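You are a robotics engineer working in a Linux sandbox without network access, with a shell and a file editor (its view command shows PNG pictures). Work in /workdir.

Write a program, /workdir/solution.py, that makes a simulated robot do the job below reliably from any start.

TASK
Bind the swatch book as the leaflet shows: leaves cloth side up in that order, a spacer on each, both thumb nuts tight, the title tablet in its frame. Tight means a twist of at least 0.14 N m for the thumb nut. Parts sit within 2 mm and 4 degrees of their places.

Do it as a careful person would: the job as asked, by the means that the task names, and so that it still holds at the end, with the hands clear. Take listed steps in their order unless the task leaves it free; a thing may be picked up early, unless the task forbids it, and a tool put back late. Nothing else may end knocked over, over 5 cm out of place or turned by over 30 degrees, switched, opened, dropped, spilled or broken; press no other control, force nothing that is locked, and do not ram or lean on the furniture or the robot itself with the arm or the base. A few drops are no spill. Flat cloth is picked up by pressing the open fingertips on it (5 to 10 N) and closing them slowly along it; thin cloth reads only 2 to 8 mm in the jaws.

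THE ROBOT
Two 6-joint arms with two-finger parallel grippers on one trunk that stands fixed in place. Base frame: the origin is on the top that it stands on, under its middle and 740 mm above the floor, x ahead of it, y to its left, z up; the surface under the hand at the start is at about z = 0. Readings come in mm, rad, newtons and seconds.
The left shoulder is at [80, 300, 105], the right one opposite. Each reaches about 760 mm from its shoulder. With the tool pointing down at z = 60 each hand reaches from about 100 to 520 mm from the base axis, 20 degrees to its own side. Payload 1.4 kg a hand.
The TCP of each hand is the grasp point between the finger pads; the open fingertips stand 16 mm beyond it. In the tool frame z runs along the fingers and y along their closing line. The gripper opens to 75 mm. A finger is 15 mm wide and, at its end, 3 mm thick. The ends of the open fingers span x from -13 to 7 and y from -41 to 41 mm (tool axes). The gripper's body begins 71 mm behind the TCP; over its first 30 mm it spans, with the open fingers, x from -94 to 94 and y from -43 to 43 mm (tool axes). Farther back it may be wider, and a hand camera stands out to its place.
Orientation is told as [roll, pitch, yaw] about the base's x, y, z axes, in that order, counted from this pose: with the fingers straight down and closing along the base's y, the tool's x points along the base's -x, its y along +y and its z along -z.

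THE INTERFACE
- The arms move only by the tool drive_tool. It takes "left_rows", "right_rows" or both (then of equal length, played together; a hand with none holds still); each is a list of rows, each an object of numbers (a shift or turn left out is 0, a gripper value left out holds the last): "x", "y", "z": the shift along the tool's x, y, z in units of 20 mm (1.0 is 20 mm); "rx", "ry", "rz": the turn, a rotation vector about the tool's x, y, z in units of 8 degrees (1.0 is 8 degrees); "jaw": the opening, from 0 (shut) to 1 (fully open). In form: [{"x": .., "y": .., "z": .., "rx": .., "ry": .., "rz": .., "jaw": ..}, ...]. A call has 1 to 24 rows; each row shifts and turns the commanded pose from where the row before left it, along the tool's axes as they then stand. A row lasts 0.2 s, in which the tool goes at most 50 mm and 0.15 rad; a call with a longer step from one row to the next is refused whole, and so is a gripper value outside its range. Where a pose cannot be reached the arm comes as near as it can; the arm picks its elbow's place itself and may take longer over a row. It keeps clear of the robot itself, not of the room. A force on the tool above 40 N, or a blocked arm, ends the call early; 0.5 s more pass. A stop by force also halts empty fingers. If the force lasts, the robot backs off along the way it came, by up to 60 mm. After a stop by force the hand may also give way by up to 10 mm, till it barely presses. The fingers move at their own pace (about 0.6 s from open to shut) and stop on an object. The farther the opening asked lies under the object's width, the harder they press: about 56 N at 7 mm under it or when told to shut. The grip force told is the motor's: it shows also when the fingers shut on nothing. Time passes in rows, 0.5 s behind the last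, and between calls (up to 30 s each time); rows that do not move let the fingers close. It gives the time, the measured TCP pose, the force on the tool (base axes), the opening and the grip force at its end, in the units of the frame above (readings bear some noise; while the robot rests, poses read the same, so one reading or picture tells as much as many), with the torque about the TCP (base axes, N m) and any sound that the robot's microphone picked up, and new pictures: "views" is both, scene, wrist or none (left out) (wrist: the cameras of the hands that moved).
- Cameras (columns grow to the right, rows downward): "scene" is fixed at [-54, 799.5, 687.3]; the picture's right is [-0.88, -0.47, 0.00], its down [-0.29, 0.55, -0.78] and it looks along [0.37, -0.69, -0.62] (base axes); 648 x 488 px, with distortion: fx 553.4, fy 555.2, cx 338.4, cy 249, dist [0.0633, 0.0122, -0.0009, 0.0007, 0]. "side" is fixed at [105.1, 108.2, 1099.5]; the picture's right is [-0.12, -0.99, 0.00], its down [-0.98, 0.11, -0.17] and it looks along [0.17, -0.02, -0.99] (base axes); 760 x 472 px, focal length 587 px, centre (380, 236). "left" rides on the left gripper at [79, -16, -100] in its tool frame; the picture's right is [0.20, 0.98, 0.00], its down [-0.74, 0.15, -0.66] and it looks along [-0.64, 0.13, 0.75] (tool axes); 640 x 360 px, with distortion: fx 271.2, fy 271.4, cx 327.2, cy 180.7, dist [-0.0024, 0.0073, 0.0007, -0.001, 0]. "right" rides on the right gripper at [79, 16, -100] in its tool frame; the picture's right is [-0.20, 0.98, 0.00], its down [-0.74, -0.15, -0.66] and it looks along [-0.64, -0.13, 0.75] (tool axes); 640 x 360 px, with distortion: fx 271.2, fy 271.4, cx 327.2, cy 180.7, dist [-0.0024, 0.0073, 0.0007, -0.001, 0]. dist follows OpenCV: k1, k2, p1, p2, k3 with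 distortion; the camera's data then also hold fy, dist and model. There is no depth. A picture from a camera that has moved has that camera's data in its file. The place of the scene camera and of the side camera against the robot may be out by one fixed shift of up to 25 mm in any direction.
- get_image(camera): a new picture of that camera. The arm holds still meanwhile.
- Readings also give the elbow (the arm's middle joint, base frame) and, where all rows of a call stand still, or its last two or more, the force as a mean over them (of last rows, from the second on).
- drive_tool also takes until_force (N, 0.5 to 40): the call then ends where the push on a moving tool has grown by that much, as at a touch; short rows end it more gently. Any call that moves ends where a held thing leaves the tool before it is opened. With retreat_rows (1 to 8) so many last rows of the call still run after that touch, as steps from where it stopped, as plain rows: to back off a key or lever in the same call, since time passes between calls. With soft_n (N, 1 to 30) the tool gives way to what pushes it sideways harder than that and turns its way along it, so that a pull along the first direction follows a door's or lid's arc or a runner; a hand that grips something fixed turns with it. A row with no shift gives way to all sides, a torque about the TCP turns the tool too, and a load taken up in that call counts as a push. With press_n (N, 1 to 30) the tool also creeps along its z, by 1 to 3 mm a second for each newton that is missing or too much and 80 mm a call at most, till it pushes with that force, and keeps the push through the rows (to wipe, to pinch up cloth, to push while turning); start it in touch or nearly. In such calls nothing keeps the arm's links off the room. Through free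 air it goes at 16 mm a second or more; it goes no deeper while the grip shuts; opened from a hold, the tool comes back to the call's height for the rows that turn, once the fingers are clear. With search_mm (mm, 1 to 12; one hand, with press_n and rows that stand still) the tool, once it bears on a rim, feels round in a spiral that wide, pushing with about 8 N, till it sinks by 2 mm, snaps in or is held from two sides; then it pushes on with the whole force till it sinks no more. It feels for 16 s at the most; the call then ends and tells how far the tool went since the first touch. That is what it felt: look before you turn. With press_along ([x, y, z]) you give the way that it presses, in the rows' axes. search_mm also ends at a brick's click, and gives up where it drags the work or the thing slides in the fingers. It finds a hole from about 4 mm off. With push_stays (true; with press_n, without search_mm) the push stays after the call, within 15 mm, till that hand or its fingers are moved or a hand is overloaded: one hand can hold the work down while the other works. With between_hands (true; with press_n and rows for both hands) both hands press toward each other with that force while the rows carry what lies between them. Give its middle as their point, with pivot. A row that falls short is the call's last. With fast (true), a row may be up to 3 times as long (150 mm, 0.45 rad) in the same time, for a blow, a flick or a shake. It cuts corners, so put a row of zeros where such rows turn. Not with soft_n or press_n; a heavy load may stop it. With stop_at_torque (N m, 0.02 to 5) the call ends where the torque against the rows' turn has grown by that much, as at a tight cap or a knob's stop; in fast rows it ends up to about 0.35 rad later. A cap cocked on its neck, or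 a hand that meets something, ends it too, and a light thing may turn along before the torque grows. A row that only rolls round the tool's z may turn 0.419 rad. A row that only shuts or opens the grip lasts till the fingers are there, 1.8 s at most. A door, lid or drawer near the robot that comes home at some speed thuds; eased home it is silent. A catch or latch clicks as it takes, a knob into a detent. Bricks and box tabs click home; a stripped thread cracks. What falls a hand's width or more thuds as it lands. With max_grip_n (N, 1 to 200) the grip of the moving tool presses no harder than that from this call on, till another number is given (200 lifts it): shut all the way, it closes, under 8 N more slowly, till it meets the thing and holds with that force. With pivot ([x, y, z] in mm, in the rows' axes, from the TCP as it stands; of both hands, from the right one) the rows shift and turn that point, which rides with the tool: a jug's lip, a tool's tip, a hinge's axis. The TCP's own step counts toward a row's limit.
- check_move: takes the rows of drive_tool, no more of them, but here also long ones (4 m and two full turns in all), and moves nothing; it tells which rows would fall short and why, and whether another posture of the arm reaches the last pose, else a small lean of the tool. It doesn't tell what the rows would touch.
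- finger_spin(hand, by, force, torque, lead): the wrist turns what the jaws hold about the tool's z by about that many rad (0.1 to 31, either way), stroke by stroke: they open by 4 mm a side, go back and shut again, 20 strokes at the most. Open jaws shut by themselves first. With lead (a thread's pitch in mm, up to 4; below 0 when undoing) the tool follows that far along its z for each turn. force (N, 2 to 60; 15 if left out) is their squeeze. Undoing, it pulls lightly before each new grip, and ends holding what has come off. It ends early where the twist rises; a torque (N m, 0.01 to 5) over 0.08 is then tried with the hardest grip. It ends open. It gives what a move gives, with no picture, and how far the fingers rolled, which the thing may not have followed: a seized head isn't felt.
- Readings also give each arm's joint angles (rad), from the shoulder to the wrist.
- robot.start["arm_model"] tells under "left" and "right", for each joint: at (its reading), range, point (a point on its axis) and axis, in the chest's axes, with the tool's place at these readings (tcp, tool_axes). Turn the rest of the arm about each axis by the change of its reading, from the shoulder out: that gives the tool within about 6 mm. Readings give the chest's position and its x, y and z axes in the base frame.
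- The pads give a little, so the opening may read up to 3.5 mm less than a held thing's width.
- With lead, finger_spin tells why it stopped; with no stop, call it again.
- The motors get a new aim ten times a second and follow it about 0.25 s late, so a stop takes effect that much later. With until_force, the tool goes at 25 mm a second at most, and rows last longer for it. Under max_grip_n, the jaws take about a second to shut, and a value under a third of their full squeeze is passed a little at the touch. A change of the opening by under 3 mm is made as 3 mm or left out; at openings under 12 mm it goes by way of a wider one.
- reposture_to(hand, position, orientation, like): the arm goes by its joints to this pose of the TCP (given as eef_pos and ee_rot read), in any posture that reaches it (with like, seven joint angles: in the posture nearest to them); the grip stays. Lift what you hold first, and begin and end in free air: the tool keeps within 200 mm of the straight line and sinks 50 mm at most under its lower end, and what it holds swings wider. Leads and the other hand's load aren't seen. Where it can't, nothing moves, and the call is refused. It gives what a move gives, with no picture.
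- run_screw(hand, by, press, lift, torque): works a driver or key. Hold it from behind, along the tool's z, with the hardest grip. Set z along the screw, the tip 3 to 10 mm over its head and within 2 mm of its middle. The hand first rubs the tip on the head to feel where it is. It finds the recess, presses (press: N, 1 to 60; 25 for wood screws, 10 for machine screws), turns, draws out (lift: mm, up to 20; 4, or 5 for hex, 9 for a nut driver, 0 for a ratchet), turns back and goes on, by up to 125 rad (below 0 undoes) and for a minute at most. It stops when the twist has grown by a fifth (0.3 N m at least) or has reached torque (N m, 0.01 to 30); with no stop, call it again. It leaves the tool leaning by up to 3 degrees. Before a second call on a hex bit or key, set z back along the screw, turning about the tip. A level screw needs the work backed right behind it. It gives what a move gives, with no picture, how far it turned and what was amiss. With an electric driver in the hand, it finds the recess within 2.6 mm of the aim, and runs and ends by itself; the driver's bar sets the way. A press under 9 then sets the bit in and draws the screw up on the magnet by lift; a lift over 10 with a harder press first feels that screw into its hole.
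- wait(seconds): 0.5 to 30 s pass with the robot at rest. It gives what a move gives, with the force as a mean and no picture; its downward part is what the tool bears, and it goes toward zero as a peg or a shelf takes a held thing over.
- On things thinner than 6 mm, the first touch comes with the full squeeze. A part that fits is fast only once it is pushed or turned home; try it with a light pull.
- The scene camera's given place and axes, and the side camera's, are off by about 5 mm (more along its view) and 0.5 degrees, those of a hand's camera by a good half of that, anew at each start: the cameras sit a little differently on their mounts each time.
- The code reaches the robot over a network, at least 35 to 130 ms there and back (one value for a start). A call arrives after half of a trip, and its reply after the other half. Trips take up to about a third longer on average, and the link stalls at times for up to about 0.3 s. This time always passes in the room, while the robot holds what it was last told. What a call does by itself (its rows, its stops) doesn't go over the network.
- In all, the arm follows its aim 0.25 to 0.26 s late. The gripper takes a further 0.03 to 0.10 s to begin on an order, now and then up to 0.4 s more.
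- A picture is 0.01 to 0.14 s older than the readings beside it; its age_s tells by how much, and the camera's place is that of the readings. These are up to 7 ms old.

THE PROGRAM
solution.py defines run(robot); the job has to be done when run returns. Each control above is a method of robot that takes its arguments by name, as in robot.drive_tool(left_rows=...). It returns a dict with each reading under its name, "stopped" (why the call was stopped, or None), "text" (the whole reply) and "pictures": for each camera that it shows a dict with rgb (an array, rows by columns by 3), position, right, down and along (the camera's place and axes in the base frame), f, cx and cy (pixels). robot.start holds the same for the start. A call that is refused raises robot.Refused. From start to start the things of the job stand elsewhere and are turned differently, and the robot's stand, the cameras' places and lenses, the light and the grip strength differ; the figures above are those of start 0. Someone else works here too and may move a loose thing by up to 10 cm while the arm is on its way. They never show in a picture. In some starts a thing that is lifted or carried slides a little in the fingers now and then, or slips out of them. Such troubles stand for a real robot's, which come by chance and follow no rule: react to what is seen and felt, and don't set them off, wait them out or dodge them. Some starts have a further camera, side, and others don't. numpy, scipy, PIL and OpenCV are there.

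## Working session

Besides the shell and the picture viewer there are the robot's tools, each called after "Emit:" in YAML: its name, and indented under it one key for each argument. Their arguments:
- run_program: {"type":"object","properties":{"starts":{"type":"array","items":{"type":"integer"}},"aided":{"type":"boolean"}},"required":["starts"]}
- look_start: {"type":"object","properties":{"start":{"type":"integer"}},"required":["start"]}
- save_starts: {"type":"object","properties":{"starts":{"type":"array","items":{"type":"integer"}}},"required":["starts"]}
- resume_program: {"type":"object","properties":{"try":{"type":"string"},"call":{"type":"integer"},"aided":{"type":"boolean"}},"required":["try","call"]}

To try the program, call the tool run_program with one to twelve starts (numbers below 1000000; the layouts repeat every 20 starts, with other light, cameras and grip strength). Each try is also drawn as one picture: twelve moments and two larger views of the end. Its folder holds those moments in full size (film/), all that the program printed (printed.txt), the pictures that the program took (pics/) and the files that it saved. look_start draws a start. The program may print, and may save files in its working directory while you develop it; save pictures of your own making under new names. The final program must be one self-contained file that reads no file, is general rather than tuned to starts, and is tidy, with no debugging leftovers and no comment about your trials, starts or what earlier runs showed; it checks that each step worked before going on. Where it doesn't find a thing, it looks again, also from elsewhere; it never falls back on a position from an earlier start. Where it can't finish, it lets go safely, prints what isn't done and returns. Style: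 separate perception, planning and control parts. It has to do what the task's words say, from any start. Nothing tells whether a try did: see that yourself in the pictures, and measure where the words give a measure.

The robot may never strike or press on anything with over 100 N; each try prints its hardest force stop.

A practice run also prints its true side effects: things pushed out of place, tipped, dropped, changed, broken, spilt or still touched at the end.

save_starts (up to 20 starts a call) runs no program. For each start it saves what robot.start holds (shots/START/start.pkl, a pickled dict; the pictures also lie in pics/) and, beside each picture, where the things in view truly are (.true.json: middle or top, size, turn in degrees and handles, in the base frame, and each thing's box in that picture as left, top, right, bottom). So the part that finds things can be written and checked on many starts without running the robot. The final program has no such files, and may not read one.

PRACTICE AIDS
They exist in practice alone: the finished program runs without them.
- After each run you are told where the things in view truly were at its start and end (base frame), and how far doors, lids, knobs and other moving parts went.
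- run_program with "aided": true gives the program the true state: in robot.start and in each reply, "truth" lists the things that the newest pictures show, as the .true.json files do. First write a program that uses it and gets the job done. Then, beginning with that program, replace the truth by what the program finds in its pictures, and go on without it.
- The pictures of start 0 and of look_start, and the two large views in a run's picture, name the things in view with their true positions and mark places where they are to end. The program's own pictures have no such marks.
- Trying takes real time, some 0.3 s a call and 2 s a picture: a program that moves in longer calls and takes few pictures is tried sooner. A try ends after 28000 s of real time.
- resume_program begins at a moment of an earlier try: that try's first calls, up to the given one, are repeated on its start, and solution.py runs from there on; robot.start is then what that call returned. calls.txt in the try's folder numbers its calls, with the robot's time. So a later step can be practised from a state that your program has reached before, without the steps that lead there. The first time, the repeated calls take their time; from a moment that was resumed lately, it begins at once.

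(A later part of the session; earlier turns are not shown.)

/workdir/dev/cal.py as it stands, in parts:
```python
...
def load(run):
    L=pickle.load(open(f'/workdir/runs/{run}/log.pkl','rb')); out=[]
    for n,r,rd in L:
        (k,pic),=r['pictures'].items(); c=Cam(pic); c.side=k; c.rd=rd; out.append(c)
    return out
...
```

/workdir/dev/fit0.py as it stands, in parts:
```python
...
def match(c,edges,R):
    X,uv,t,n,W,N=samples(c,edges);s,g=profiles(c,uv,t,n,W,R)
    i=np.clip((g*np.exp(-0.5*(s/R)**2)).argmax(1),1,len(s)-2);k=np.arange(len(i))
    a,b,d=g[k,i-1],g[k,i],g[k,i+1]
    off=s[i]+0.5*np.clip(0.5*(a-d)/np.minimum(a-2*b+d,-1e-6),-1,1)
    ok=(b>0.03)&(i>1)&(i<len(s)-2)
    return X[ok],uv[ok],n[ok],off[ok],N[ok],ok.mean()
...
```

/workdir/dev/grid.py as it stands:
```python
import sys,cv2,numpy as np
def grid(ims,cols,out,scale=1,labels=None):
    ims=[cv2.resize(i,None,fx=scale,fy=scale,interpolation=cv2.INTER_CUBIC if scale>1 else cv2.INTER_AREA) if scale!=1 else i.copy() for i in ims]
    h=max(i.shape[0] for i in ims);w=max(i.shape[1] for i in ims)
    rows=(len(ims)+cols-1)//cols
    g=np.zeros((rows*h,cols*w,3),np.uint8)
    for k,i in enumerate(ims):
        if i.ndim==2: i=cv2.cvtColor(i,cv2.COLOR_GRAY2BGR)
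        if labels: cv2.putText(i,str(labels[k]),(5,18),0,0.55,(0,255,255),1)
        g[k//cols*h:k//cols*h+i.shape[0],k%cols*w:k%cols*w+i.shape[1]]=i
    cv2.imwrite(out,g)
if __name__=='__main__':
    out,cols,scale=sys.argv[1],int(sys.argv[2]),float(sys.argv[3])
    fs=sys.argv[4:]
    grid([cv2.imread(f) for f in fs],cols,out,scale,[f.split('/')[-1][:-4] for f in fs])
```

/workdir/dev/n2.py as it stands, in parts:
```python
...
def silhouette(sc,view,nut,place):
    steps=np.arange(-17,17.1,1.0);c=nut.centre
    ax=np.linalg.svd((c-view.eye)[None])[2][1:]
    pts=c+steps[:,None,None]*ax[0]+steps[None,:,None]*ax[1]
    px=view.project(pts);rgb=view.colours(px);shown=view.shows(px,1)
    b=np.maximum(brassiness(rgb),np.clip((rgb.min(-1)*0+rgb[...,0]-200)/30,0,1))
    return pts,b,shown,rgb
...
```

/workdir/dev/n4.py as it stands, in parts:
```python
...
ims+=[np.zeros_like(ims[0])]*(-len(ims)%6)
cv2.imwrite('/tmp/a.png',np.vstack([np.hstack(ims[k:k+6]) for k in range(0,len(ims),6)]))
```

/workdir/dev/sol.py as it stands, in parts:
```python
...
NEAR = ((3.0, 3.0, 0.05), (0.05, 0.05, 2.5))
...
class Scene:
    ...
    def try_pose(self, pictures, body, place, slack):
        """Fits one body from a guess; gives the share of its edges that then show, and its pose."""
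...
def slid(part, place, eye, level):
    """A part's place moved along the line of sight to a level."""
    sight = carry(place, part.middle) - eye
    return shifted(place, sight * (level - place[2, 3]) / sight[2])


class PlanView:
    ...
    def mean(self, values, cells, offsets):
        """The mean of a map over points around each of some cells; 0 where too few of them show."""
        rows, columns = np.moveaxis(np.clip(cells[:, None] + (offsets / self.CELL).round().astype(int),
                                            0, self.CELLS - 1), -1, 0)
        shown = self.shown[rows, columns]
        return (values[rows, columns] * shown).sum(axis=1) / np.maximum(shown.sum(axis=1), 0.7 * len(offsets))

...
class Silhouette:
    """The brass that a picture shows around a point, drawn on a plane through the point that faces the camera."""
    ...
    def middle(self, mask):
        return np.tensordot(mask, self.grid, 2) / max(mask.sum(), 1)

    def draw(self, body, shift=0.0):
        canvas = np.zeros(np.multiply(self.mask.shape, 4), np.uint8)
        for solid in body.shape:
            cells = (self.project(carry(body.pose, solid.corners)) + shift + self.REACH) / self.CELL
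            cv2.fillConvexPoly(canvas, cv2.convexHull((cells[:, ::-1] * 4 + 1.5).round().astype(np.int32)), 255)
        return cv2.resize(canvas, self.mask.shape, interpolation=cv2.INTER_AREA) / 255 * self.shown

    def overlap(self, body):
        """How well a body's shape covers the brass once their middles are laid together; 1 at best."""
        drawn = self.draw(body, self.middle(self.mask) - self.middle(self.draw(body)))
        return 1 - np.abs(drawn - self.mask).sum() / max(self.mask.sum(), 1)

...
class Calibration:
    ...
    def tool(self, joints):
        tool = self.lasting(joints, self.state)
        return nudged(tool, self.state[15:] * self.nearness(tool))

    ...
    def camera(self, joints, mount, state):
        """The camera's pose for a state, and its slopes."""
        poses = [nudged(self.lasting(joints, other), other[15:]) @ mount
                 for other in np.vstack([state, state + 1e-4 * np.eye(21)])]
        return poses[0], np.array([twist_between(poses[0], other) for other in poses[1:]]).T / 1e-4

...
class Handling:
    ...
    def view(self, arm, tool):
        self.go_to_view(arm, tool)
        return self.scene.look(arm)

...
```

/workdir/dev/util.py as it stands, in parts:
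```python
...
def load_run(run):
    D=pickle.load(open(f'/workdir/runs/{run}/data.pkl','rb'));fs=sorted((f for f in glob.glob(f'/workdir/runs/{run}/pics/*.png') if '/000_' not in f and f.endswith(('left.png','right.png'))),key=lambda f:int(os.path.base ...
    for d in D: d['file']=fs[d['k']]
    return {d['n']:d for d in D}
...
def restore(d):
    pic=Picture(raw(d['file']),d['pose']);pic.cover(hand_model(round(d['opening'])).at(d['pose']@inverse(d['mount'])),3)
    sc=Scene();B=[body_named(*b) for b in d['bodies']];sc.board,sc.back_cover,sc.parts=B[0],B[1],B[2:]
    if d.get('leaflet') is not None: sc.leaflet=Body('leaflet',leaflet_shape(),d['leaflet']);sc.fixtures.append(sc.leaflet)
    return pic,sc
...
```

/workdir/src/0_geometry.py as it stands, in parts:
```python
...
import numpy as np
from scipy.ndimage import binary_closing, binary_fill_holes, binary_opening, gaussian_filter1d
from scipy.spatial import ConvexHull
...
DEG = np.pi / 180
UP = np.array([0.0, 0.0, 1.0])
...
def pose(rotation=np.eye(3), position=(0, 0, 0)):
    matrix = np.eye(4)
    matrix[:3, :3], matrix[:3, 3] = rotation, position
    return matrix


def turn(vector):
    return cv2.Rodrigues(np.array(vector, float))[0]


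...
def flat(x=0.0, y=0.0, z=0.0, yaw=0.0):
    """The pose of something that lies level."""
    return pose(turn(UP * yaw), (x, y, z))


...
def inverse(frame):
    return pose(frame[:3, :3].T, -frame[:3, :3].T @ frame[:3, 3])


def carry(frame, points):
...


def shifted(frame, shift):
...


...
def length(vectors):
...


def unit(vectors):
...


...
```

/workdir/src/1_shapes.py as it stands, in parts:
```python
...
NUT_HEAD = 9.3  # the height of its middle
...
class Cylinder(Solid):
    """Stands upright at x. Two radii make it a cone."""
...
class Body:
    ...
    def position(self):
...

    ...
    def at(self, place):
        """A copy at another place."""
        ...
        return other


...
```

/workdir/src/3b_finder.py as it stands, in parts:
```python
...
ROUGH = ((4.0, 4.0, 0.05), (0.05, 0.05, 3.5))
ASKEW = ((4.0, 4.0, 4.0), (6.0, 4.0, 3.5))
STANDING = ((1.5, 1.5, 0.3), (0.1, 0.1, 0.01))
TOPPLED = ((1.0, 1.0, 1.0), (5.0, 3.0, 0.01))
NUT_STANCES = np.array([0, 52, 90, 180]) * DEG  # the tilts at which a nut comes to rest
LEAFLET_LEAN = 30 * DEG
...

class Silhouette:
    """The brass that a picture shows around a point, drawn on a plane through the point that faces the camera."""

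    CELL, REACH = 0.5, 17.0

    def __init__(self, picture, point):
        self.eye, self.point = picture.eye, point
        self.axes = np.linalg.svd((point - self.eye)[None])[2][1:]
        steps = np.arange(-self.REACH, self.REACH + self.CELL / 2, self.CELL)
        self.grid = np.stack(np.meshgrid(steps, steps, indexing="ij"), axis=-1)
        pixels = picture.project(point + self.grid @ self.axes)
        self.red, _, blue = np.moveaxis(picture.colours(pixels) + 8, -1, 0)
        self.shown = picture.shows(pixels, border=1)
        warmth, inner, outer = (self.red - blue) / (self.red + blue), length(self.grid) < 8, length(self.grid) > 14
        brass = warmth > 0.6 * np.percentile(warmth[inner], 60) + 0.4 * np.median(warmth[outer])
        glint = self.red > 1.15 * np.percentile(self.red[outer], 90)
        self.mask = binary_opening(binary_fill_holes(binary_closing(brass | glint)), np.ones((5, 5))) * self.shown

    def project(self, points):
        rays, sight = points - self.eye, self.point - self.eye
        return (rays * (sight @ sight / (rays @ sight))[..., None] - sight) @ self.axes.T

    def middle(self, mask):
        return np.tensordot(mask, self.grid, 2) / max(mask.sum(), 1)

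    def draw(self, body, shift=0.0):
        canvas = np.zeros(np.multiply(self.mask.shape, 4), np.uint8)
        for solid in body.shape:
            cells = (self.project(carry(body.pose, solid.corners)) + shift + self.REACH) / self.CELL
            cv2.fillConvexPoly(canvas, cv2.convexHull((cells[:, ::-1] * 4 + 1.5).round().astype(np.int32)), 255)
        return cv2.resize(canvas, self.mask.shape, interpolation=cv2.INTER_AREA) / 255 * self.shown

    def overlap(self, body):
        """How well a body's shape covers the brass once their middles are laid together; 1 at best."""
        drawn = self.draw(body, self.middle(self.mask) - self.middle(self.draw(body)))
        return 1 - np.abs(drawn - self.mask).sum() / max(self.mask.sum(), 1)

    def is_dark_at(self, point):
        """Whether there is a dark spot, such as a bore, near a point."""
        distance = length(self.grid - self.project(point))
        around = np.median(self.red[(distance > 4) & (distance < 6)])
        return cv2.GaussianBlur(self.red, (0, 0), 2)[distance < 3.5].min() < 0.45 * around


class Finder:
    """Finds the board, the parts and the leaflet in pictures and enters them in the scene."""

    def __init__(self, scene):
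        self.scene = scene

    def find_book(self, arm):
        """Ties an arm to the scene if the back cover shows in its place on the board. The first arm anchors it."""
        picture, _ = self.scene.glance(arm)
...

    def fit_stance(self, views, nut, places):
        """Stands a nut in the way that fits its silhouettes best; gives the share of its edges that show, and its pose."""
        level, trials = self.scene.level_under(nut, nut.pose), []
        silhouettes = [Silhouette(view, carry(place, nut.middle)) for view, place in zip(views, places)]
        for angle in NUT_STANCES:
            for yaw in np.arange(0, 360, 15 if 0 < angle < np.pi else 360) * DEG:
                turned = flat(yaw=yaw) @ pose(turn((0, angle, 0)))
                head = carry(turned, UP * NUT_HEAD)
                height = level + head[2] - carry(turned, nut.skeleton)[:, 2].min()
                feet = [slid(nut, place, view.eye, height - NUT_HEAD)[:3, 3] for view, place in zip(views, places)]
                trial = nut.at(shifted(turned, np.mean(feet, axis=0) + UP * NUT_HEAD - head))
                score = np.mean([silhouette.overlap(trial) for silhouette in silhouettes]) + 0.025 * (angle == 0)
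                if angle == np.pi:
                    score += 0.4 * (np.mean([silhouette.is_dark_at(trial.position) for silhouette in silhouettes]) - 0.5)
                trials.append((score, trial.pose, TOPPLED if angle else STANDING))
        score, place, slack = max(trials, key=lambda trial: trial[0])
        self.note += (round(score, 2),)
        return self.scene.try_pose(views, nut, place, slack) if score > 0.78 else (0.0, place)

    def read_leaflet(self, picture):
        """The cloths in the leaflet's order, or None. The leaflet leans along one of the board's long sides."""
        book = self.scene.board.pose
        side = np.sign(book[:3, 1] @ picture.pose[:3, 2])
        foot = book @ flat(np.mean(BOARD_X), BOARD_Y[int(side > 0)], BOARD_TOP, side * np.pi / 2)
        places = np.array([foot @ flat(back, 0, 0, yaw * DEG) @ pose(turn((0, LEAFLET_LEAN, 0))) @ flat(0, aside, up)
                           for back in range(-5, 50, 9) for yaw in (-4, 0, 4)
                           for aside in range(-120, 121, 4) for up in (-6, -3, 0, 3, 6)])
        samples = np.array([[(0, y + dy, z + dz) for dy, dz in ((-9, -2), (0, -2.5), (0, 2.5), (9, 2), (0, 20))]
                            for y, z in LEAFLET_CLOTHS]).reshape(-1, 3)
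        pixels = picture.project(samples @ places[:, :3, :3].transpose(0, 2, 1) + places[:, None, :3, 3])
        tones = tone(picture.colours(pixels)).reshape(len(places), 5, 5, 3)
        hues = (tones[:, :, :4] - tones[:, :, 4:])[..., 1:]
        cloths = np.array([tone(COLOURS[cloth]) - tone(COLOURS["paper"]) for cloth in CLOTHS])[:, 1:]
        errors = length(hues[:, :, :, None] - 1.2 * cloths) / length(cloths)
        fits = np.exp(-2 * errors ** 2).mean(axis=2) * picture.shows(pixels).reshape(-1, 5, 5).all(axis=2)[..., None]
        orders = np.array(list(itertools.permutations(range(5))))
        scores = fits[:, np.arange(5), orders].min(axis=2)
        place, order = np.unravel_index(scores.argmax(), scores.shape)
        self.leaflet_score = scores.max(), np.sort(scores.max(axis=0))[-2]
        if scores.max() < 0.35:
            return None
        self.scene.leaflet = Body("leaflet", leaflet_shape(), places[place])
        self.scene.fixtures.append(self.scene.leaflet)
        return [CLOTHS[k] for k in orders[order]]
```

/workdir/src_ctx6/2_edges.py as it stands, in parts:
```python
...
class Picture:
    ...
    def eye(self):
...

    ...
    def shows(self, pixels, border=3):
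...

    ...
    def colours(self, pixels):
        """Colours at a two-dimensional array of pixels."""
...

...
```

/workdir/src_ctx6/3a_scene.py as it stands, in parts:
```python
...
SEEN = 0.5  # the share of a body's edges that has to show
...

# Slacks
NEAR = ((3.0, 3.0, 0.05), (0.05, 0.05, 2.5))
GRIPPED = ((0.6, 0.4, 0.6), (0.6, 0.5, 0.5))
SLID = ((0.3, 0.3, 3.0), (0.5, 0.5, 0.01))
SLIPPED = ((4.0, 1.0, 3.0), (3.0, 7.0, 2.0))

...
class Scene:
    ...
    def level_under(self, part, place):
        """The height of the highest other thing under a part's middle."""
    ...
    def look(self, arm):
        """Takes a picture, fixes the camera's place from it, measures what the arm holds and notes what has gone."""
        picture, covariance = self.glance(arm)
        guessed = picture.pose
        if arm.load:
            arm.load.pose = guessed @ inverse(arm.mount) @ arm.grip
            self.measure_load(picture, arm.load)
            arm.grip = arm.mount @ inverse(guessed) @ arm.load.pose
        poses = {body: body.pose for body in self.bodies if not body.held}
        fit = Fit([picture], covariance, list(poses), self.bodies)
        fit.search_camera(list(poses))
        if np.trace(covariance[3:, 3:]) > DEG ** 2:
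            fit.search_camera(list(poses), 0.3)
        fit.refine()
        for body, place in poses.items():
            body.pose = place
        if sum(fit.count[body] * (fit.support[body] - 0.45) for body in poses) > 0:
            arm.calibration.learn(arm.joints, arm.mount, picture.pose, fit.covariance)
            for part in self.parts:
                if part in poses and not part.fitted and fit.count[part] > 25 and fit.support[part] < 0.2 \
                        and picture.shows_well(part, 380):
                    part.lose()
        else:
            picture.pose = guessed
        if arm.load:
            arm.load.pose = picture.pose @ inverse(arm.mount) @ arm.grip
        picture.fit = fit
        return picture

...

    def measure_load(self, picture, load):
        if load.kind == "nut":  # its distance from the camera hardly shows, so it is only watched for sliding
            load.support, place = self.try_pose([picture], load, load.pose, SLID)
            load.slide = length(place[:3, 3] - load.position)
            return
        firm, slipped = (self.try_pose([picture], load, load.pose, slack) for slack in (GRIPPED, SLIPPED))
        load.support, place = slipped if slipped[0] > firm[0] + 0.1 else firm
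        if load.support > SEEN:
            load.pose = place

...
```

```bash
cd /workdir/dev && cat > n7.py <<'EOF'
from util import *
import re,sol
def old_shape(): return [Cylinder(0, radius, heights, "brass") for radius, heights in ((6.4, (0, 5.6)), (11, (5.6, 12.4)), (9, (12.4, 14)))]
def by_sil(pic,nut):
    for _ in range(3):
        s=Silhouette(pic,nut.centre);d=(s.middle(s.mask)-s.middle(s.draw(nut)))@s.axes
        nut=nut.at(slid(nut,shifted(nut.pose,d),pic.eye,nut.position[2]))
    return s.overlap(nut),nut.pose
rows=[]
for run in sorted(glob.glob('/workdir/runs/02[12]_start*')):
    name=os.path.basename(run)
    if not os.path.exists(run+'/log.txt'): continue
    D=load_run(name)
    for l in open(run+'/log.txt'):
        m=re.match(r'\s+look (\d+)',l)
        if m: n=int(m.group(1))
        if 'measure nut' in l and 'ERR' in l and l.strip().endswith('/0') and 'tilt 0.' in l:
            v=np.array([float(x) for x in l.split('[')[1].split(']')[0].split()]);err=np.array([float(x) for x in l.split('ERR [')[1].split(']')[0].split()])
            if length(err)>5 or n not in D: continue
            pic,sc=restore(D[n]);nut=min([p for p in sc.parts if p.kind=='nut'],key=lambda p:length(p.position-v[:3]));true=v[:3]-err
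            nut.pose=flat(*nut.position[:2],6);out=[]
            fw=unit((nut.centre-pic.eye)*(1,1,0));A=np.array([fw,np.cross(UP,fw)])
            s1,p1=sc.try_pose([pic],nut,nut.pose,NEAR);s2,p2=by_sil(pic,nut)
            rows.append([length(nut.centre-pic.eye),float(l.split()[2]),s1,s2,*A@(v[:3]-true),*A@(p1[:3,3]-true),*A@(p2[:3,3]-true)]);print(name,n,np.array(rows[-1]))
R=np.array(rows);print(R.mean(0));print(R.std(0));print('median',np.median(R,0));print('mad',1.48*np.median(np.abs(R-np.median(R,0)),0))
EOF
OMP_NUM_THREADS=1 python n7.py | tail -62
```

```text
021_start1 557 [150.12   0.91   0.69   0.96  -0.1    0.03   0.18   0.07  -0.17  -0.08]
021_start1 669 [172.63   0.82   0.72   0.95  -0.28   0.58  -0.     0.58   0.8    0.26]
021_start1 673 [148.1    0.83   0.85   0.9   -0.08   1.04   0.69   1.39   1.16   0.61]
022_start10 540 [176.86   0.89   0.7    0.97   0.19   0.47   0.43   0.67   0.25   0.49]
022_start10 542 [152.84   0.75   0.7    0.95  -0.23   0.86   0.28   1.04   0.13   0.57]
022_start10 689 [173.69   0.86   0.67   0.97   0.22   1.18   0.44   1.13  -0.01   1.1 ]
022_start10 692 [150.07   0.69   0.78   0.92  -0.12   1.55   0.19   1.78   0.19   1.07]
022_start11 556 [166.17   0.78   0.92   0.95   0.25  -0.48  -0.17  -0.45  -0.21   0.34]
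022_start11 558 [143.18   0.57   0.75   0.91  -0.28  -0.02  -0.72  -0.14   0.04   0.2 ]
022_start11 684 [171.47   0.62   0.82   0.94   0.28  -0.11   0.35   0.21   0.88  -0.18]
022_start11 686 [147.84   0.55   0.65   0.94  -1.68  -1.09  -0.09  -0.05   0.03  -0.1 ]
022_start11 717 [168.18   0.77   0.84   0.95  -0.12  -0.08  -0.19  -0.2   -0.08  -0.34]
022_start11 720 [144.27   0.69   0.88   0.91  -1.1    0.1   -0.3    0.11   0.34  -0.64]
022_start11 752 [169.46   0.78   0.82   0.95  -0.91  -0.54  -0.82  -0.59  -0.61  -0.74]
022_start11 754 [145.25   0.71   0.85   0.91  -0.98  -0.33  -0.67  -0.37  -0.12  -0.96]
022_start11 785 [169.55   0.8    0.87   0.96  -0.46   0.28  -0.3    0.19  -0.18   0.06]
022_start11 787 [143.97   0.66   0.87   0.91  -1.02   0.51  -0.37   0.39   0.1   -0.16]
022_start12 572 [173.27   0.83   0.67   0.97  -0.31   0.65  -0.03   0.49  -0.43   0.51]
022_start12 574 [149.98   0.68   0.74   0.95  -0.31   0.56  -0.18   1.05  -0.22   0.29]
022_start12 700 [161.44   0.69   0.84   0.96   0.5   -0.05   1.04  -0.37   0.79  -0.54]
022_start12 702 [143.56   0.68   0.83   0.95   0.04  -0.51   0.73  -0.4    0.1   -0.94]
022_start12 729 [172.24   0.82   0.7    0.96  -0.34   0.45  -0.19   0.35  -0.29   0.32]
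022_start12 731 [148.67   0.77   0.74   0.93  -0.61   0.61  -0.66   0.7   -0.13   0.14]
022_start14 563 [170.31   0.79   0.64   0.96   0.37   0.33   0.32   0.3   -0.09   0.24]
022_start14 565 [142.14   0.82   0.8    0.94   0.02   0.61  -0.22   0.81   0.13   0.22]
022_start14 686 [247.87   0.46   0.     0.51  -0.38   1.24 162.15  68.64 140.5   66.39]
022_start14 706 [161.21   0.77   0.74   0.96   0.3   -1.26   0.24  -1.2   -0.12  -1.52]
022_start14 709 [144.19   0.58   0.77   0.93  -0.11  -1.     0.25  -0.8    0.35  -1.36]
022_start2 503 [174.5    0.92   0.89   0.95   0.04  -0.71   0.18  -0.8    0.18  -0.03]
022_start2 505 [154.09   0.69   0.89   0.92  -0.4   -0.59  -0.04  -0.7    0.38  -0.2 ]
022_start2 640 [172.62   0.83   0.8    0.96  -0.51  -0.01  -0.21  -0.02   0.1   -0.15]
022_start2 642 [150.69   0.75   0.72   0.93  -0.9    0.09  -0.32   0.18   0.1   -0.12]
022_start26 505 [167.5    0.86   0.72   0.96  -0.06   0.21   0.39   0.12   0.15   0.1 ]
022_start26 507 [142.53   0.85   0.7    0.93  -0.65   0.33  -0.07   0.5    0.19   0.15]
022_start26 602 [160.84   0.83   0.77   0.96   0.01  -0.14   0.01   0.1   -0.27  -0.18]
022_start26 604 [141.92   0.75   0.79   0.93  -0.27  -0.16  -0.21   0.11  -0.67  -0.29]
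022_start5 587 [167.14   0.66   0.67   0.95   0.3    0.45   0.68   0.58   0.99   0.28]
022_start5 589 [145.05   0.74   0.79   0.92  -0.41   0.91   0.61   1.14   1.17   0.12]
022_start5 699 [164.45   0.79   0.83   0.95  -0.07  -0.07   0.49   0.09  -0.11  -0.25]
022_start5 701 [144.14   0.67   0.82   0.93  -0.85  -0.05   0.18   0.28  -0.21  -0.14]
022_start58 510 [168.2    0.75   0.7    0.95   1.65  -0.93   0.96  -0.9    0.72  -0.8 ]
022_start58 512 [150.45   0.62   0.8    0.96  -0.39  -0.46   0.62  -0.75   0.25  -0.27]
022_start58 541 [171.38   0.85   0.67   0.96   0.61   1.11   0.63   0.93   0.47   1.01]
022_start58 544 [147.17   0.74   0.83   0.92   0.34   1.46   0.59   1.73   0.73   1.05]
022_start58 660 [169.45   0.75   0.84   0.96   1.19  -0.16   0.8   -0.14   0.83  -0.72]
022_start58 663 [149.65   0.59   0.8    0.9    0.4   -0.45   0.48  -0.18   0.44  -0.3 ]
022_start58 691 [172.15   0.8    0.64   0.96   1.19   1.13   1.15   1.02   0.98   1.06]
022_start58 693 [148.55   0.69   0.75   0.91   1.2    1.5    1.05   1.89   1.21   1.04]
022_start7 561 [180.84   0.84   0.7    0.97   0.26   0.36   0.5    0.17   0.25   0.33]
022_start7 563 [157.35   0.77   0.76   0.93  -0.46   0.28   0.16   0.6    0.09  -0.02]
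022_start7 732 [180.27   0.74   0.86   0.95  -0.06  -0.19   0.64   0.1    0.22  -0.48]
022_start7 734 [155.63   0.64   0.72   0.88  -0.15   0.56   0.17   0.08   0.56  -0.56]
022_start7 762 [180.91   0.83   0.69   0.97   0.04   0.3    0.67   0.21   0.27   0.27]
022_start7 764 [158.08   0.73   0.72   0.93   0.15   0.28   0.1    0.79   0.27   0.25]
022_start9 545 [167.84   0.86   0.7    0.96   2.38  -2.14   2.56  -2.12   2.17  -2.12]
022_start9 547 [144.09   0.8    0.85   0.95   2.2   -2.04   2.49  -1.77   2.09  -2.04]
022_start9 696 [169.44   0.89   0.66   0.97   3.52   0.37   3.75   0.28   3.42   0.34]
022_start9 698 [142.98   0.77   0.73   0.94   3.43   0.35   3.38   0.8    3.39   0.26]
[160.75   0.75   0.75   0.94   0.11   0.12   3.13   1.35   2.77   1.06]
[16.82  0.1   0.12  0.06  0.95  0.76 20.9   8.87 18.1   8.6 ]
median [160.84   0.77   0.75   0.95  -0.07   0.21   0.24   0.18   0.19  -0.02]
mad [16.88  0.09  0.09  0.02  0.49  0.55  0.61  0.62  0.45  0.46]
```

```bash
cd /workdir && python - <<'EOF'
p='src/3b_finder.py';s=open(p).read()
sil=s[s.index('class Silhouette:'):s.index('class Finder:')]
s=s.replace(sil,'')
s=s.replace('''        silhouettes = [Silhouette(view, carry(place, nut.middle)) for view, place in zip(views, places)]
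''','''        silhouettes = [self.scene.silhouette(view, nut.at(place)) for view, place in zip(views, places)]
''')
old=s[s.index('    def fit_stance'):s.index('    def read_leaflet')]
new='''    def fit_stance(self, views, nut, places):
        """Stands a nut in the way that fits its silhouettes best; gives how well, and its pose."""
        level, trials = self.scene.level_under(nut, nut.pose), []
        silhouettes = [self.scene.silhouette(view, nut.at(place)) for view, place in zip(views, places)]
        for angle in NUT_STANCES:
            for yaw in np.arange(0, 360, 10 if 0 < angle < np.pi else 360) * DEG:
                turned = flat(yaw=yaw) @ pose(turn((0, angle, 0)))
                head = carry(turned, UP * NUT_HEAD)
                height = level + head[2] - carry(turned, nut.skeleton)[:, 2].min()
                feet = [slid(nut, place, view.eye, height - NUT_HEAD)[:3, 3] for view, place in zip(views, places)]
                trial = nut.at(shifted(turned, np.mean(feet, axis=0) + UP * NUT_HEAD - head))
                score = np.mean([silhouette.overlap(trial) for silhouette in silhouettes]) + 0.025 * (angle == 0)
                if angle == np.pi:
                    score += 0.4 * (np.mean([silhouette.is_dark_at(trial.position) for silhouette in silhouettes]) - 0.5)
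                trials.append((score, trial))
        return self.scene.trace(views, max(trials, key=lambda trial: trial[0])[1], LEVEL_AXES)

'''
s=s.replace(old,new)
s=s.replace('''STANDING = ((1.5, 1.5, 0.3), (0.1, 0.1, 0.01))
TOPPLED = ((1.0, 1.0, 1.0), (5.0, 3.0, 0.01))
''','')
s=s.replace('''ASKEW = ((4.0, 4.0, 4.0), (6.0, 4.0, 3.5))
''','')
open(p,'w').write(s)

p='src/2_edges.py';s=open(p).read()
s+='''

class Silhouette:
    """The brass that a picture shows around a point, drawn on a plane through the point that faces the camera.
    Where other brass is known to be, nothing counts."""

    CELL, REACH = 0.5, 17.0

    def __init__(self, picture, point, others):
        self.eye, self.point = picture.eye, point
        self.axes = np.linalg.svd((point - self.eye)[None])[2][1:]
        steps = np.arange(-self.REACH, self.REACH + self.CELL / 2, self.CELL)
        self.grid = np.stack(np.meshgrid(steps, steps, indexing="ij"), axis=-1)
        pixels = picture.project(point + self.grid @ self.axes)
        self.red, _, blue = np.moveaxis(picture.colours(pixels) + 8, -1, 0)
        self.shown = picture.shows(pixels, border=1)
        self.shown &= ~binary_dilation(self.draw(others) > 0, iterations=3)
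        warmth = (self.red - blue) / (self.red + blue)
        outer = (length(self.grid) > 14) & (self.shown | (self.shown.mean() < 0.2))
        brass = warmth > 0.6 * np.percentile(warmth[length(self.grid) < 8], 60) + 0.4 * np.percentile(warmth[outer], 70)
        glint = self.red > 1.15 * np.percentile(self.red[outer], 90)
        self.mask = binary_opening(binary_fill_holes(binary_closing(brass | glint)), np.ones((5, 5))) & self.shown

    def project(self, points):
        rays, sight = points - self.eye, self.point - self.eye
        return (rays * (sight @ sight / np.maximum(rays @ sight, 1))[..., None] - sight) @ self.axes.T

    def draw(self, bodies, shift=0.0):
        """The share of each cell that the brass of these bodies takes up."""
        canvas = np.zeros(np.multiply(self.shown.shape, 4), np.uint8)
        for body in bodies:
            for solid in body.shape:
                if solid.colour == "brass":
                    cells = (self.project(carry(body.pose, solid.corners)) + shift + self.REACH) / self.CELL
                    corners = np.clip(cells[:, ::-1] * 4 + 1.5, -1e4, 1e4).round().astype(np.int32)
                    cv2.fillConvexPoly(canvas, cv2.convexHull(corners), 255)
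        return cv2.resize(canvas, self.shown.shape, interpolation=cv2.INTER_AREA) / 255 * self.shown

    def miss(self, body):
        """The way from the middle of a body's silhouette to that of the brass."""
        drawn, seen = (np.tensordot(mask, self.grid, 2) / max(mask.sum(), 1) for mask in (self.draw([body]), self.mask))
        return seen - drawn

    def overlap(self, body, shift=None):
        """How well a body covers the brass once shifted, by default middle on middle; 1 at best."""
        drawn = self.draw([body], self.miss(body) if shift is None else shift)
        return (np.minimum(drawn, self.mask).sum() / max(np.maximum(drawn, self.mask).sum(), 400))

    def is_dark_at(self, point):
        """Whether there is a dark spot, such as a bore, near a point."""
        distance = length(self.grid - self.project(point))
        around = np.median(self.red[(distance > 4) & (distance < 6)])
        return cv2.GaussianBlur(self.red, (0, 0), 2)[distance < 3.5].min() < 0.45 * around
'''
open(p,'w').write(s)
p='src/0_geometry.py';s=open(p).read()
s=s.replace('binary_closing, binary_fill','binary_closing, binary_dilation, binary_fill');open(p,'w').write(s)

p='src/3a_scene.py';s=open(p).read()
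old=s[s.index('    def measure_load'):]
new='''    def silhouette(self, picture, nut):
        others = [body for body in self.bodies if body.shape is not nut.shape and length(body.centre - nut.centre) < 200]
        return Silhouette(picture, nut.centre, others)

    def trace(self, pictures, nut, axes):
        """Shifts a nut along some axes till it covers the brass in the pictures; gives how well, and its pose."""
        for _ in range(5):
            silhouettes = [self.silhouette(picture, nut) for picture in pictures]
            slopes = np.vstack([silhouette.project(nut.centre + axes).T for silhouette in silhouettes])
            misses = np.concatenate([silhouette.miss(nut) for silhouette in silhouettes])
            nut = nut.at(shifted(nut.pose, np.linalg.lstsq(slopes, misses, rcond=None)[0] @ axes))
        return 2 * np.mean([silhouette.overlap(nut, 0.0) for silhouette in silhouettes]) - 1, nut.pose

    def measure_load(self, picture, load, downward):
        if load.kind == "nut":  # its distance from the camera hardly shows, so it is only watched for sliding
            load.support, place = self.trace([picture], load, downward[None])
            load.slide = length(place[:3, 3] - load.position) * (load.support > SEEN)
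            load.pose = place if load.slide > 2.5 else load.pose
            return
        firm, slipped = (self.try_pose([picture], load, load.pose, slack) for slack in (GRIPPED, SLIPPED))
        load.support, place = slipped if slipped[0] > firm[0] + 0.1 else firm
        if load.support > SEEN:
            load.pose = place

    def measure(self, pictures, body, slack=NEAR):
        """Updates a body's pose if it shows near it."""
        if body.name == "nut":
            body.support, place = self.trace(pictures, body, LEVEL_AXES)
        else:
            body.support, place = self.try_pose(pictures, body, body.pose, slack)
        if body.support > SEEN:
            body.pose = place
        return body.support > SEEN
'''
s=s.replace(old,new)
s=s.replace('self.measure_load(picture, arm.load)','self.measure_load(picture, arm.load, arm.pose[:3, 2])')
s=s.replace('''SLID = ((0.3, 0.3, 3.0), (0.5, 0.5, 0.01))
''','')
s=s.replace('''GRIPPED =''','''ASKEW = ((4.0, 4.0, 4.0), (6.0, 4.0, 3.5))
GRIPPED =''')
s=s.replace('''
# Slacks
NEAR''','''LEVEL_AXES = np.eye(3)[:2]

# Slacks
NEAR''')
open(p,'w').write(s)
EOF
python build.py; cd dev; OMP_NUM_THREADS=1 python n6.py | awk '{printf "%s | ", $0; if (NR%2==0) print ""}' | sed 's/022_start//g; s/[()]//g' | cut -c1-200; cat > n8.py <<'EOF'
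from util import *
ims=[]
for run in sorted(glob.glob('/workdir/runs/022_start*')):
    name=os.path.basename(run);D=load_run(name);out=[]
    for n,d in D.items():
        if any(b[0]=='nut' and b[2] for b in d['bodies']):
            pic,sc=restore(d);nut=[p for p in sc.parts if p.held][0];tool=d['pose']@inverse(d['mount'])
            s,pl=sc.trace([pic],nut,tool[None,:3,2]);out.append('%d z%.0f %.2f %+.1f'%(n,nut.position[2],s,pl[2,3]-nut.position[2]))
            if name[9:] in('11','12','5'):
                S=sc.silhouette(pic,nut);m=S.draw([nut]);im=np.hstack([np.dstack([np.clip((S.red/255)**.7*255,0,255)]*3),np.dstack([S.mask*255+(~S.shown)*80,m*255+(~S.shown)*80,m*255+(~S.shown)*80])]).astype(np.uint8);im=cv2.resize(im,None,fx=1.5,fy=1.5);cv2.putText(im,out[-1],(0,10),0,.4,(0,0,255));ims.append(im)
    print(name[4:],' | '.join(out))
ims+=[np.zeros_like(ims[0])]*(-len(ims)%8)
cv2.imwrite('/tmp/a.png',np.vstack([np.hstack(ims[k:k+8]) for k in range(0,len(ims),8)]))
EOF
OMP_NUM_THREADS=1 python n8.py
```

```text
0 021_start0 0.0 [0.93, 0.85], 2, 0.92, 0 [ 0.   0.2 -0.5] 0.3 | 1 021_start0 0.0 [0.85, 0.83], 3, 0.91, 0 [0.  0.3 0.1] 0.4 | 
2 021_start1 0.0 [0.94, 0.82, 0.79], 4, 0.93, 0 [ 0.2  0.1 -0.1] 0.4 | 3 021_start1 0.0 [0.91, 0.89, 0.79], 4, 0.91, 0 [ 0.4 -0.2 -0.3] 0.6 | 
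4 10 0.0 [0.94, 0.92], 3, 0.9, 0 [ 0.1 -0.  -0.4] 0.4 | 5 10 4.0 [0.91, 0.89, 0.87], 4, 0.86, 0 [ 0.2  0.1 -0.1] 0.5 | 
6 10 0.0 [0.84, 0.82], 3, 0.92, 0 [-0.5 -0.2  0.1] 0.4 | 7 11 0.0 [0.95, 0.95], 3, 0.9, 0 [-0.2  0.   0.3] 0.4 | 
8 11 0.0 [0.93, 0.87, 0.76], 4, 0.88, 0 [0.1 0.2 0.2] 0.5 | 9 11 0.0 [1.0, 0.93], 3, 0.88, 0 [ 0.  -0.1  0.1] 0.4 | 
10 11 0.0 [1.0, 0.94], 3, 0.87, 0 [ 0.  -0.1  0.2] 0.4 | 11 11 0.0 [1.0, 1.0], 3, 0.88, 0 [ 0.  -0.1  0. ] 0.4 | 
12 12 0.0 [0.86, 0.81], 3, 0.76, 0 [ 0.6  2.  -2.2] 0.4 | 13 12 90.0 [0.54, 0.5, 0.48], 4, 0.63, 90 [ 1.6 -0.2 -0.4] 0.5 | 
14 12 0.0 [0.82, 0.8, 0.68], 4, 0.88, 0 [-0.4 -0.6 -1.2] 0.5 | 15 12 0.0 [0.97, 0.89], 3, 0.91, 0 [ 0.1 -0.3 -0.2] 0.7 | 
16 12 0.0 [0.93, 0.77], 3, 0.86, 0 [-0.2 -0.1 -0.4] 0.4 | 17 12 0.0 [1.0, 0.89], 3, 0.9, 0 [-0.1 -0.2  0. ] 0.5 | 
18 12 None [0.53, 0.0], 3 None 0.2 | 19 12 None [0.71, 0.0], 3 None 0.3 | 
20 12 None [1.0, 0.92], 3, 0.67, 52 [22.7  8.2 -1.1] 0.3 | 21 12 None [1.0, 0.87], 3, 0.64, 0 [23.2 15.6 -2.1] 0.4 | 
22 12 None [0.44, 0.34], 3, 0.43, 90 None 0.4 | 23 14 0.0 [0.95, 0.89], 2, 0.9, 0 [-0.2  0.3  0.3] 0.3 | 
24 14 0.0 [0.84, 0.82], 3, 0.83, 0 [-0.1  0.4 -0.6] 0.3 | 25 14 0.0 [0.94, 0.89, 0.82], 4, 0.8, 0 [-0.6  1.2 -0.1] 0.5 | 
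26 2 0.0 [0.88, 0.86], 2, 0.89, 0 [ 0.7  0.6 -1.1] 0.3 | 27 2 0.0 [1.0, 0.95], 3, 0.91, 0 [ 0.1 -0.  -0.3] 0.4 | 
28 2 0.0 [0.83, 0.82], 3, 0.92, 0 [ 0.1  0.  -0.2] 0.4 | 29 26 0.0 [0.76, 0.75], 3, 0.92, 0 [0.1 0.1 0.1] 0.3 | 
30 26 0.0 [1.0, 0.9], 3, 0.91, 0 [-0.2 -0.1 -0.3] 0.4 | 31 3 0.0 [0.88, 0.84], 3, 0.9, 0 [ 0.2  0.3 -0.3] 0.4 | 
32 3 180.0 [0.92, 0.89], 3, 0.92, 180 [-0.7  0.7  3. ] 0.4 | 33 37 0.0 [0.94, 0.92], 3, 0.92, 0 [-0.1 -0.  -0.1] 0.5 | 
34 37 0.0 [0.81, 0.79], 3, 0.89, 0 [ 0.   0.3 -0.3] 0.4 | 35 5 0.0 [0.84, 0.8], 3, 0.87, 0 [ 0.3  0.1 -0.3] 0.4 | 
36 5 None [1.0, 0.52], 2, -1.0, 180 None 0.2 | 37 5 None [0.8, 0.72], 3, 0.16, 0 None 0.3 | 
38 5 0.0 [0.95, 0.93, 0.82], 4, 0.87, 0 [ 0.4 -0.2 -0.2] 0.4 | 39 58 0.0 [0.94, 0.91], 3, 0.83, 0 [-0.1 -0.5  0.3] 0.4 | 
40 58 0.0 [0.84, 0.76], 3, 0.8, 0 [-0.2 -1.9  0.2] 0.3 | 41 58 0.0 [0.97, 0.84], 3, 0.91, 0 [-0.  -0.2  0.2] 0.4 | 
42 58 0.0 [0.97, 0.86], 3, 0.91, 0 [-0.2 -0.3  0.3] 0.4 | 43 7 0.0 [0.88, 0.72], 3, 0.91, 0 [-2.  -0.6 -1.2] 0.4 | 
44 7 0.0 [1.0, 0.79], 3, 0.93, 0 [-0.   0.1 -0.1] 0.4 | 45 7 0.0 [0.86, 0.82], 3, 0.89, 0 [ 0.3 -1.1  0.1] 0.4 | 
46 7 0.0 [0.98, 0.9], 3, 0.92, 0 [-0.  -0.1 -0.5] 0.4 | 47 9 0.0 [0.84, 0.75], 3, 0.91, 0 [-0.1 -0.1  0. ] 0.3 | 
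48 9 0.0 [0.82, 0.78], 3, 0.86, 0 [-1.6  1.1 -3.1] 0.3 | 49 9 0.0 [0.87, 0.84], 3, 0.93, 0 [-0.1 -0.2 -0.3] 0.4 | 
start10 546 z23 0.90 +1.0 | 549 z72 0.88 +1.3 | 552 z53 0.91 +1.7 | 560 z47 0.48 +2.3 | 666 z12 0.47 +3.0 | 671 z27 0.45 -0.4 | 697 z23 0.94 +1.7 | 700 z72 0.91 +1.5 | 703 z54 0.92 +2.0 | 708 z47 0.82 +2.1
start11 564 z25 0.17 +0.2 | 568 z69 0.95 +1.9 | 571 z54 0.90 +2.3 | 579 z49 0.40 +3.3 | 694 z25 0.57 +3.5 | 699 z27 0.94 +3.5 | 727 z22 0.88 -0.5 | 730 z74 0.92 -5.7 | 733 z27 0.78 -6.3 | 760 z23 0.89 -0.8 | 763 z70 0.91 -9.3 | 766 z28 0.74 -10.6 | 791 z20 0.88 +0.6 | 794 z74 0.91 +0.4 | 798 z53 0.81 +1.6 | 803 z48 0.79 +1.8
start12 541 z31 0.83 -0.6 | 545 z28 0.67 -0.7 | 580 z20 0.89 -0.0 | 583 z72 0.95 +0.5 | 587 z53 0.88 +0.9 | 595 z48 -0.01 -0.2 | 708 z22 0.86 +0.4 | 712 z27 0.90 +0.0 | 735 z21 0.91 +0.2 | 738 z72 0.94 +0.2 | 741 z54 0.81 +0.9 | 749 z49 -0.29 +1.8
start14 569 z22 0.88 -0.6 | 572 z73 0.88 -0.4 | 575 z53 0.61 +0.7 | 583 z47 -1.00 -10.0 | 715 z22 0.19 -4.1 | 719 z67 0.85 -0.1 | 722 z56 0.81 +0.4 | 730 z49 0.39 +1.7 | 739 z48 0.37 +1.2
start2 512 z21 0.45 -1.1 | 515 z73 0.97 +0.8 | 518 z53 0.96 +0.8 | 523 z47 0.63 +1.1 | 648 z21 0.91 +1.2 | 651 z73 0.95 +1.6 | 654 z55 0.91 +1.8 | 657 z48 0.52 +1.6
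start26 511 z22 0.88 -0.5 | 514 z74 0.85 +0.1 | 517 z53 0.85 +0.6 | 522 z48 0.23 +1.4 | 610 z24 0.91 +0.6 | 613 z71 0.53 -1.1 | 616 z54 0.05 -3.8 | 620 z49 0.46 +0.3 | 626 z48 -0.58 +2.4
start3 
start37 
start5 593 z24 0.92 +1.7 | 596 z71 0.97 +1.4 | 599 z54 0.97 +1.5 | 607 z47 0.89 +2.7 | 708 z20 0.88 -0.5 | 711 z70 0.94 -0.0 | 714 z55 0.96 +0.5 | 722 z49 0.94 +0.5 | 730 z49 0.90 +1.3
start58 519 z23 0.87 -2.3 | 524 z29 0.83 -2.0 | 550 z22 0.87 -0.3 | 553 z73 0.95 +0.1 | 556 z55 0.90 +0.5 | 562 z47 0.66 +0.9 | 669 z26 0.89 -0.5 | 674 z28 0.92 -0.4 | 698 z20 0.89 +1.5 | 701 z70 0.90 +1.6 | 704 z52 0.89 +2.2 | 707 z47 0.72 +3.3
start7 567 z23 0.87 -0.5 | 570 z77 0.89 -0.3 | 573 z53 0.84 +0.4 | 581 z48 0.27 +1.6 | 740 z22 0.53 -2.1 | 745 z29 0.94 -0.8 | 770 z24 0.87 -0.3 | 773 z73 0.84 -0.4 | 776 z54 0.72 +0.7 | 784 z48 0.46 +1.3
start9 552 z22 0.87 -1.9 | 555 z72 0.95 -1.3 | 558 z55 0.92 -0.9 | 566 z48 0.37 -1.0 | 674 z23 0.58 -0.9 | 678 z29 0.70 +0.7 | 704 z22 0.88 -2.2 | 707 z73 0.91 -1.8 | 710 z55 0.84 -2.6 | 715 z49 0.61 -1.4
```

View /tmp/a.png

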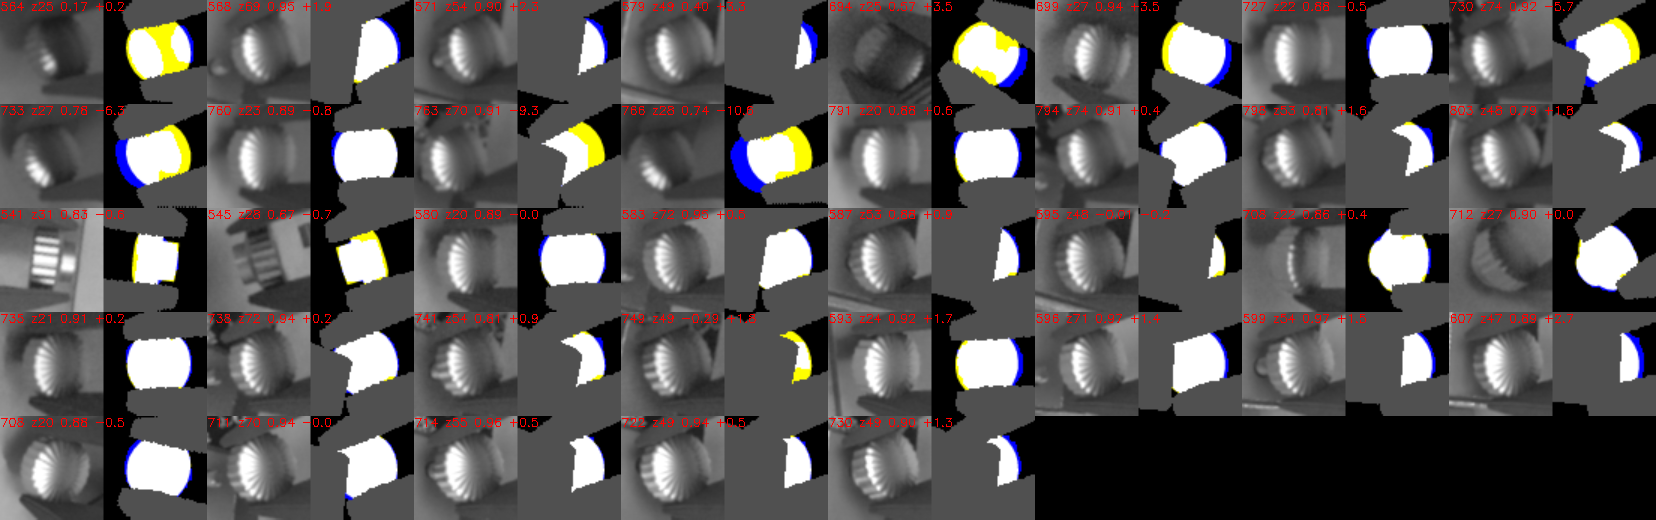

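```bash
cd /workdir/dev && cat > n9.py <<'EOF'
from util import *
import re
R=[]
for run in sorted(glob.glob('/workdir/runs/02[12]_start*')):
    name=os.path.basename(run);D=load_run(name);base=None
    for l in open(run+'/log.txt'):
        m=re.match(r'\s+look (\d+)',l)
        if m: n=int(m.group(1))
        if 'ERR' in l: err=np.array([float(x) for x in l.split('ERR [')[1].split(']')[0].split()])
        if 'measure nut' in l: base=err
        if 'load' in l and 'slide' in l and 'ERR' in l:
            d=D[n];pic,sc=restore(d);nut=[p for p in sc.parts if p.held][0];tool=d['pose']@inverse(d['mount'])
            if nut.position[2]<60 or length(err)>4: continue
            s,pl=sc.trace([pic],nut,tool[None,:3,2]);R.append([s,pl[2,3]-nut.position[2],err@tool[:3,0],err@tool[:3,1],err[2],base@tool[:3,0]]);print(name,n,np.array(R[-1]),l.split('tilt')[1].strip())
R=np.array(R);print(np.corrcoef(R[:,1:].T).round(2));print(R.mean(0),R.std(0))
EOF
OMP_NUM_THREADS=1 python n9.py
```

```text
021_start1 567 [ 0.94 -0.96 -1.36  0.28 -0.1   0.07] 0.6/2
021_start1 682 [ 0.96  1.62 -0.47 -0.57 -1.9   0.94] 0.9/1
022_start10 549 [ 0.88  1.35  0.72  0.02 -1.3   0.76] 0.6/0
022_start10 700 [ 0.91  1.49  0.77 -0.86 -2.    1.25] 1.2/0
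022_start11 568 [ 0.95  1.86  1.12  0.35  0.6  -0.02] 0.5/0
022_start11 794 [ 0.91  0.44  0.7  -0.45 -0.2   0.97] 0.8/1
022_start12 583 [ 0.95  0.5   0.39 -0.33 -0.1   0.59] 0.4/0
022_start12 738 [ 0.94  0.22  0.27 -0.82 -0.6   0.86] 0.8/1
022_start14 572 [ 0.88 -0.42 -0.35  0.2  -0.6   0.49] 0.7/1
022_start14 719 [ 0.85 -0.11  0.37  0.18  0.2  -0.57] 0.6/2
022_start2 515 [ 0.97  0.77 -0.31  0.26 -0.5   0.39] 0.4/0
022_start2 651 [ 0.95  1.57  1.73 -0.29 -0.3   0.7 ] 0.6/0
022_start26 514 [ 0.85  0.06 -0.    0.72 -0.4   0.69] 0.9/1
022_start26 613 [ 0.53 -1.15  0.47 -0.52 -0.2  -0.12] 1.6/2
022_start5 596 [ 0.97  1.45  0.36 -0.42 -1.7   0.9 ] 0.7/0
022_start5 711 [ 0.94 -0.02 -0.5  -0.02 -0.2   0.14] 0.4/5
022_start58 553 [ 0.95  0.08 -1.25  0.43 -1.    0.72] 0.8/1
022_start58 701 [ 0.9   1.61 -0.87  0.44 -2.5   0.37] 1.2/0
022_start7 570 [ 0.89 -0.32  0.51 -0.14  0.5   0.52] 0.9/0
022_start7 773 [ 0.84 -0.44 -0.08  0.07  0.3   0.12] 1.2/1
022_start9 707 [ 0.91 -1.79 -2.64  2.3   0.1  -1.92] 0.8/1
[[ 1.    0.56 -0.45 -0.56  0.63]
 [ 0.56  1.   -0.7   0.08  0.55]
 [-0.45 -0.7   1.    0.27 -0.78]
 [-0.56  0.08  0.27  1.   -0.49]
 [ 0.63  0.55 -0.78 -0.49  1.  ]]
[ 0.9   0.37 -0.02  0.04 -0.57  0.38] [0.09 1.01 0.94 0.66 0.84 0.66]
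```

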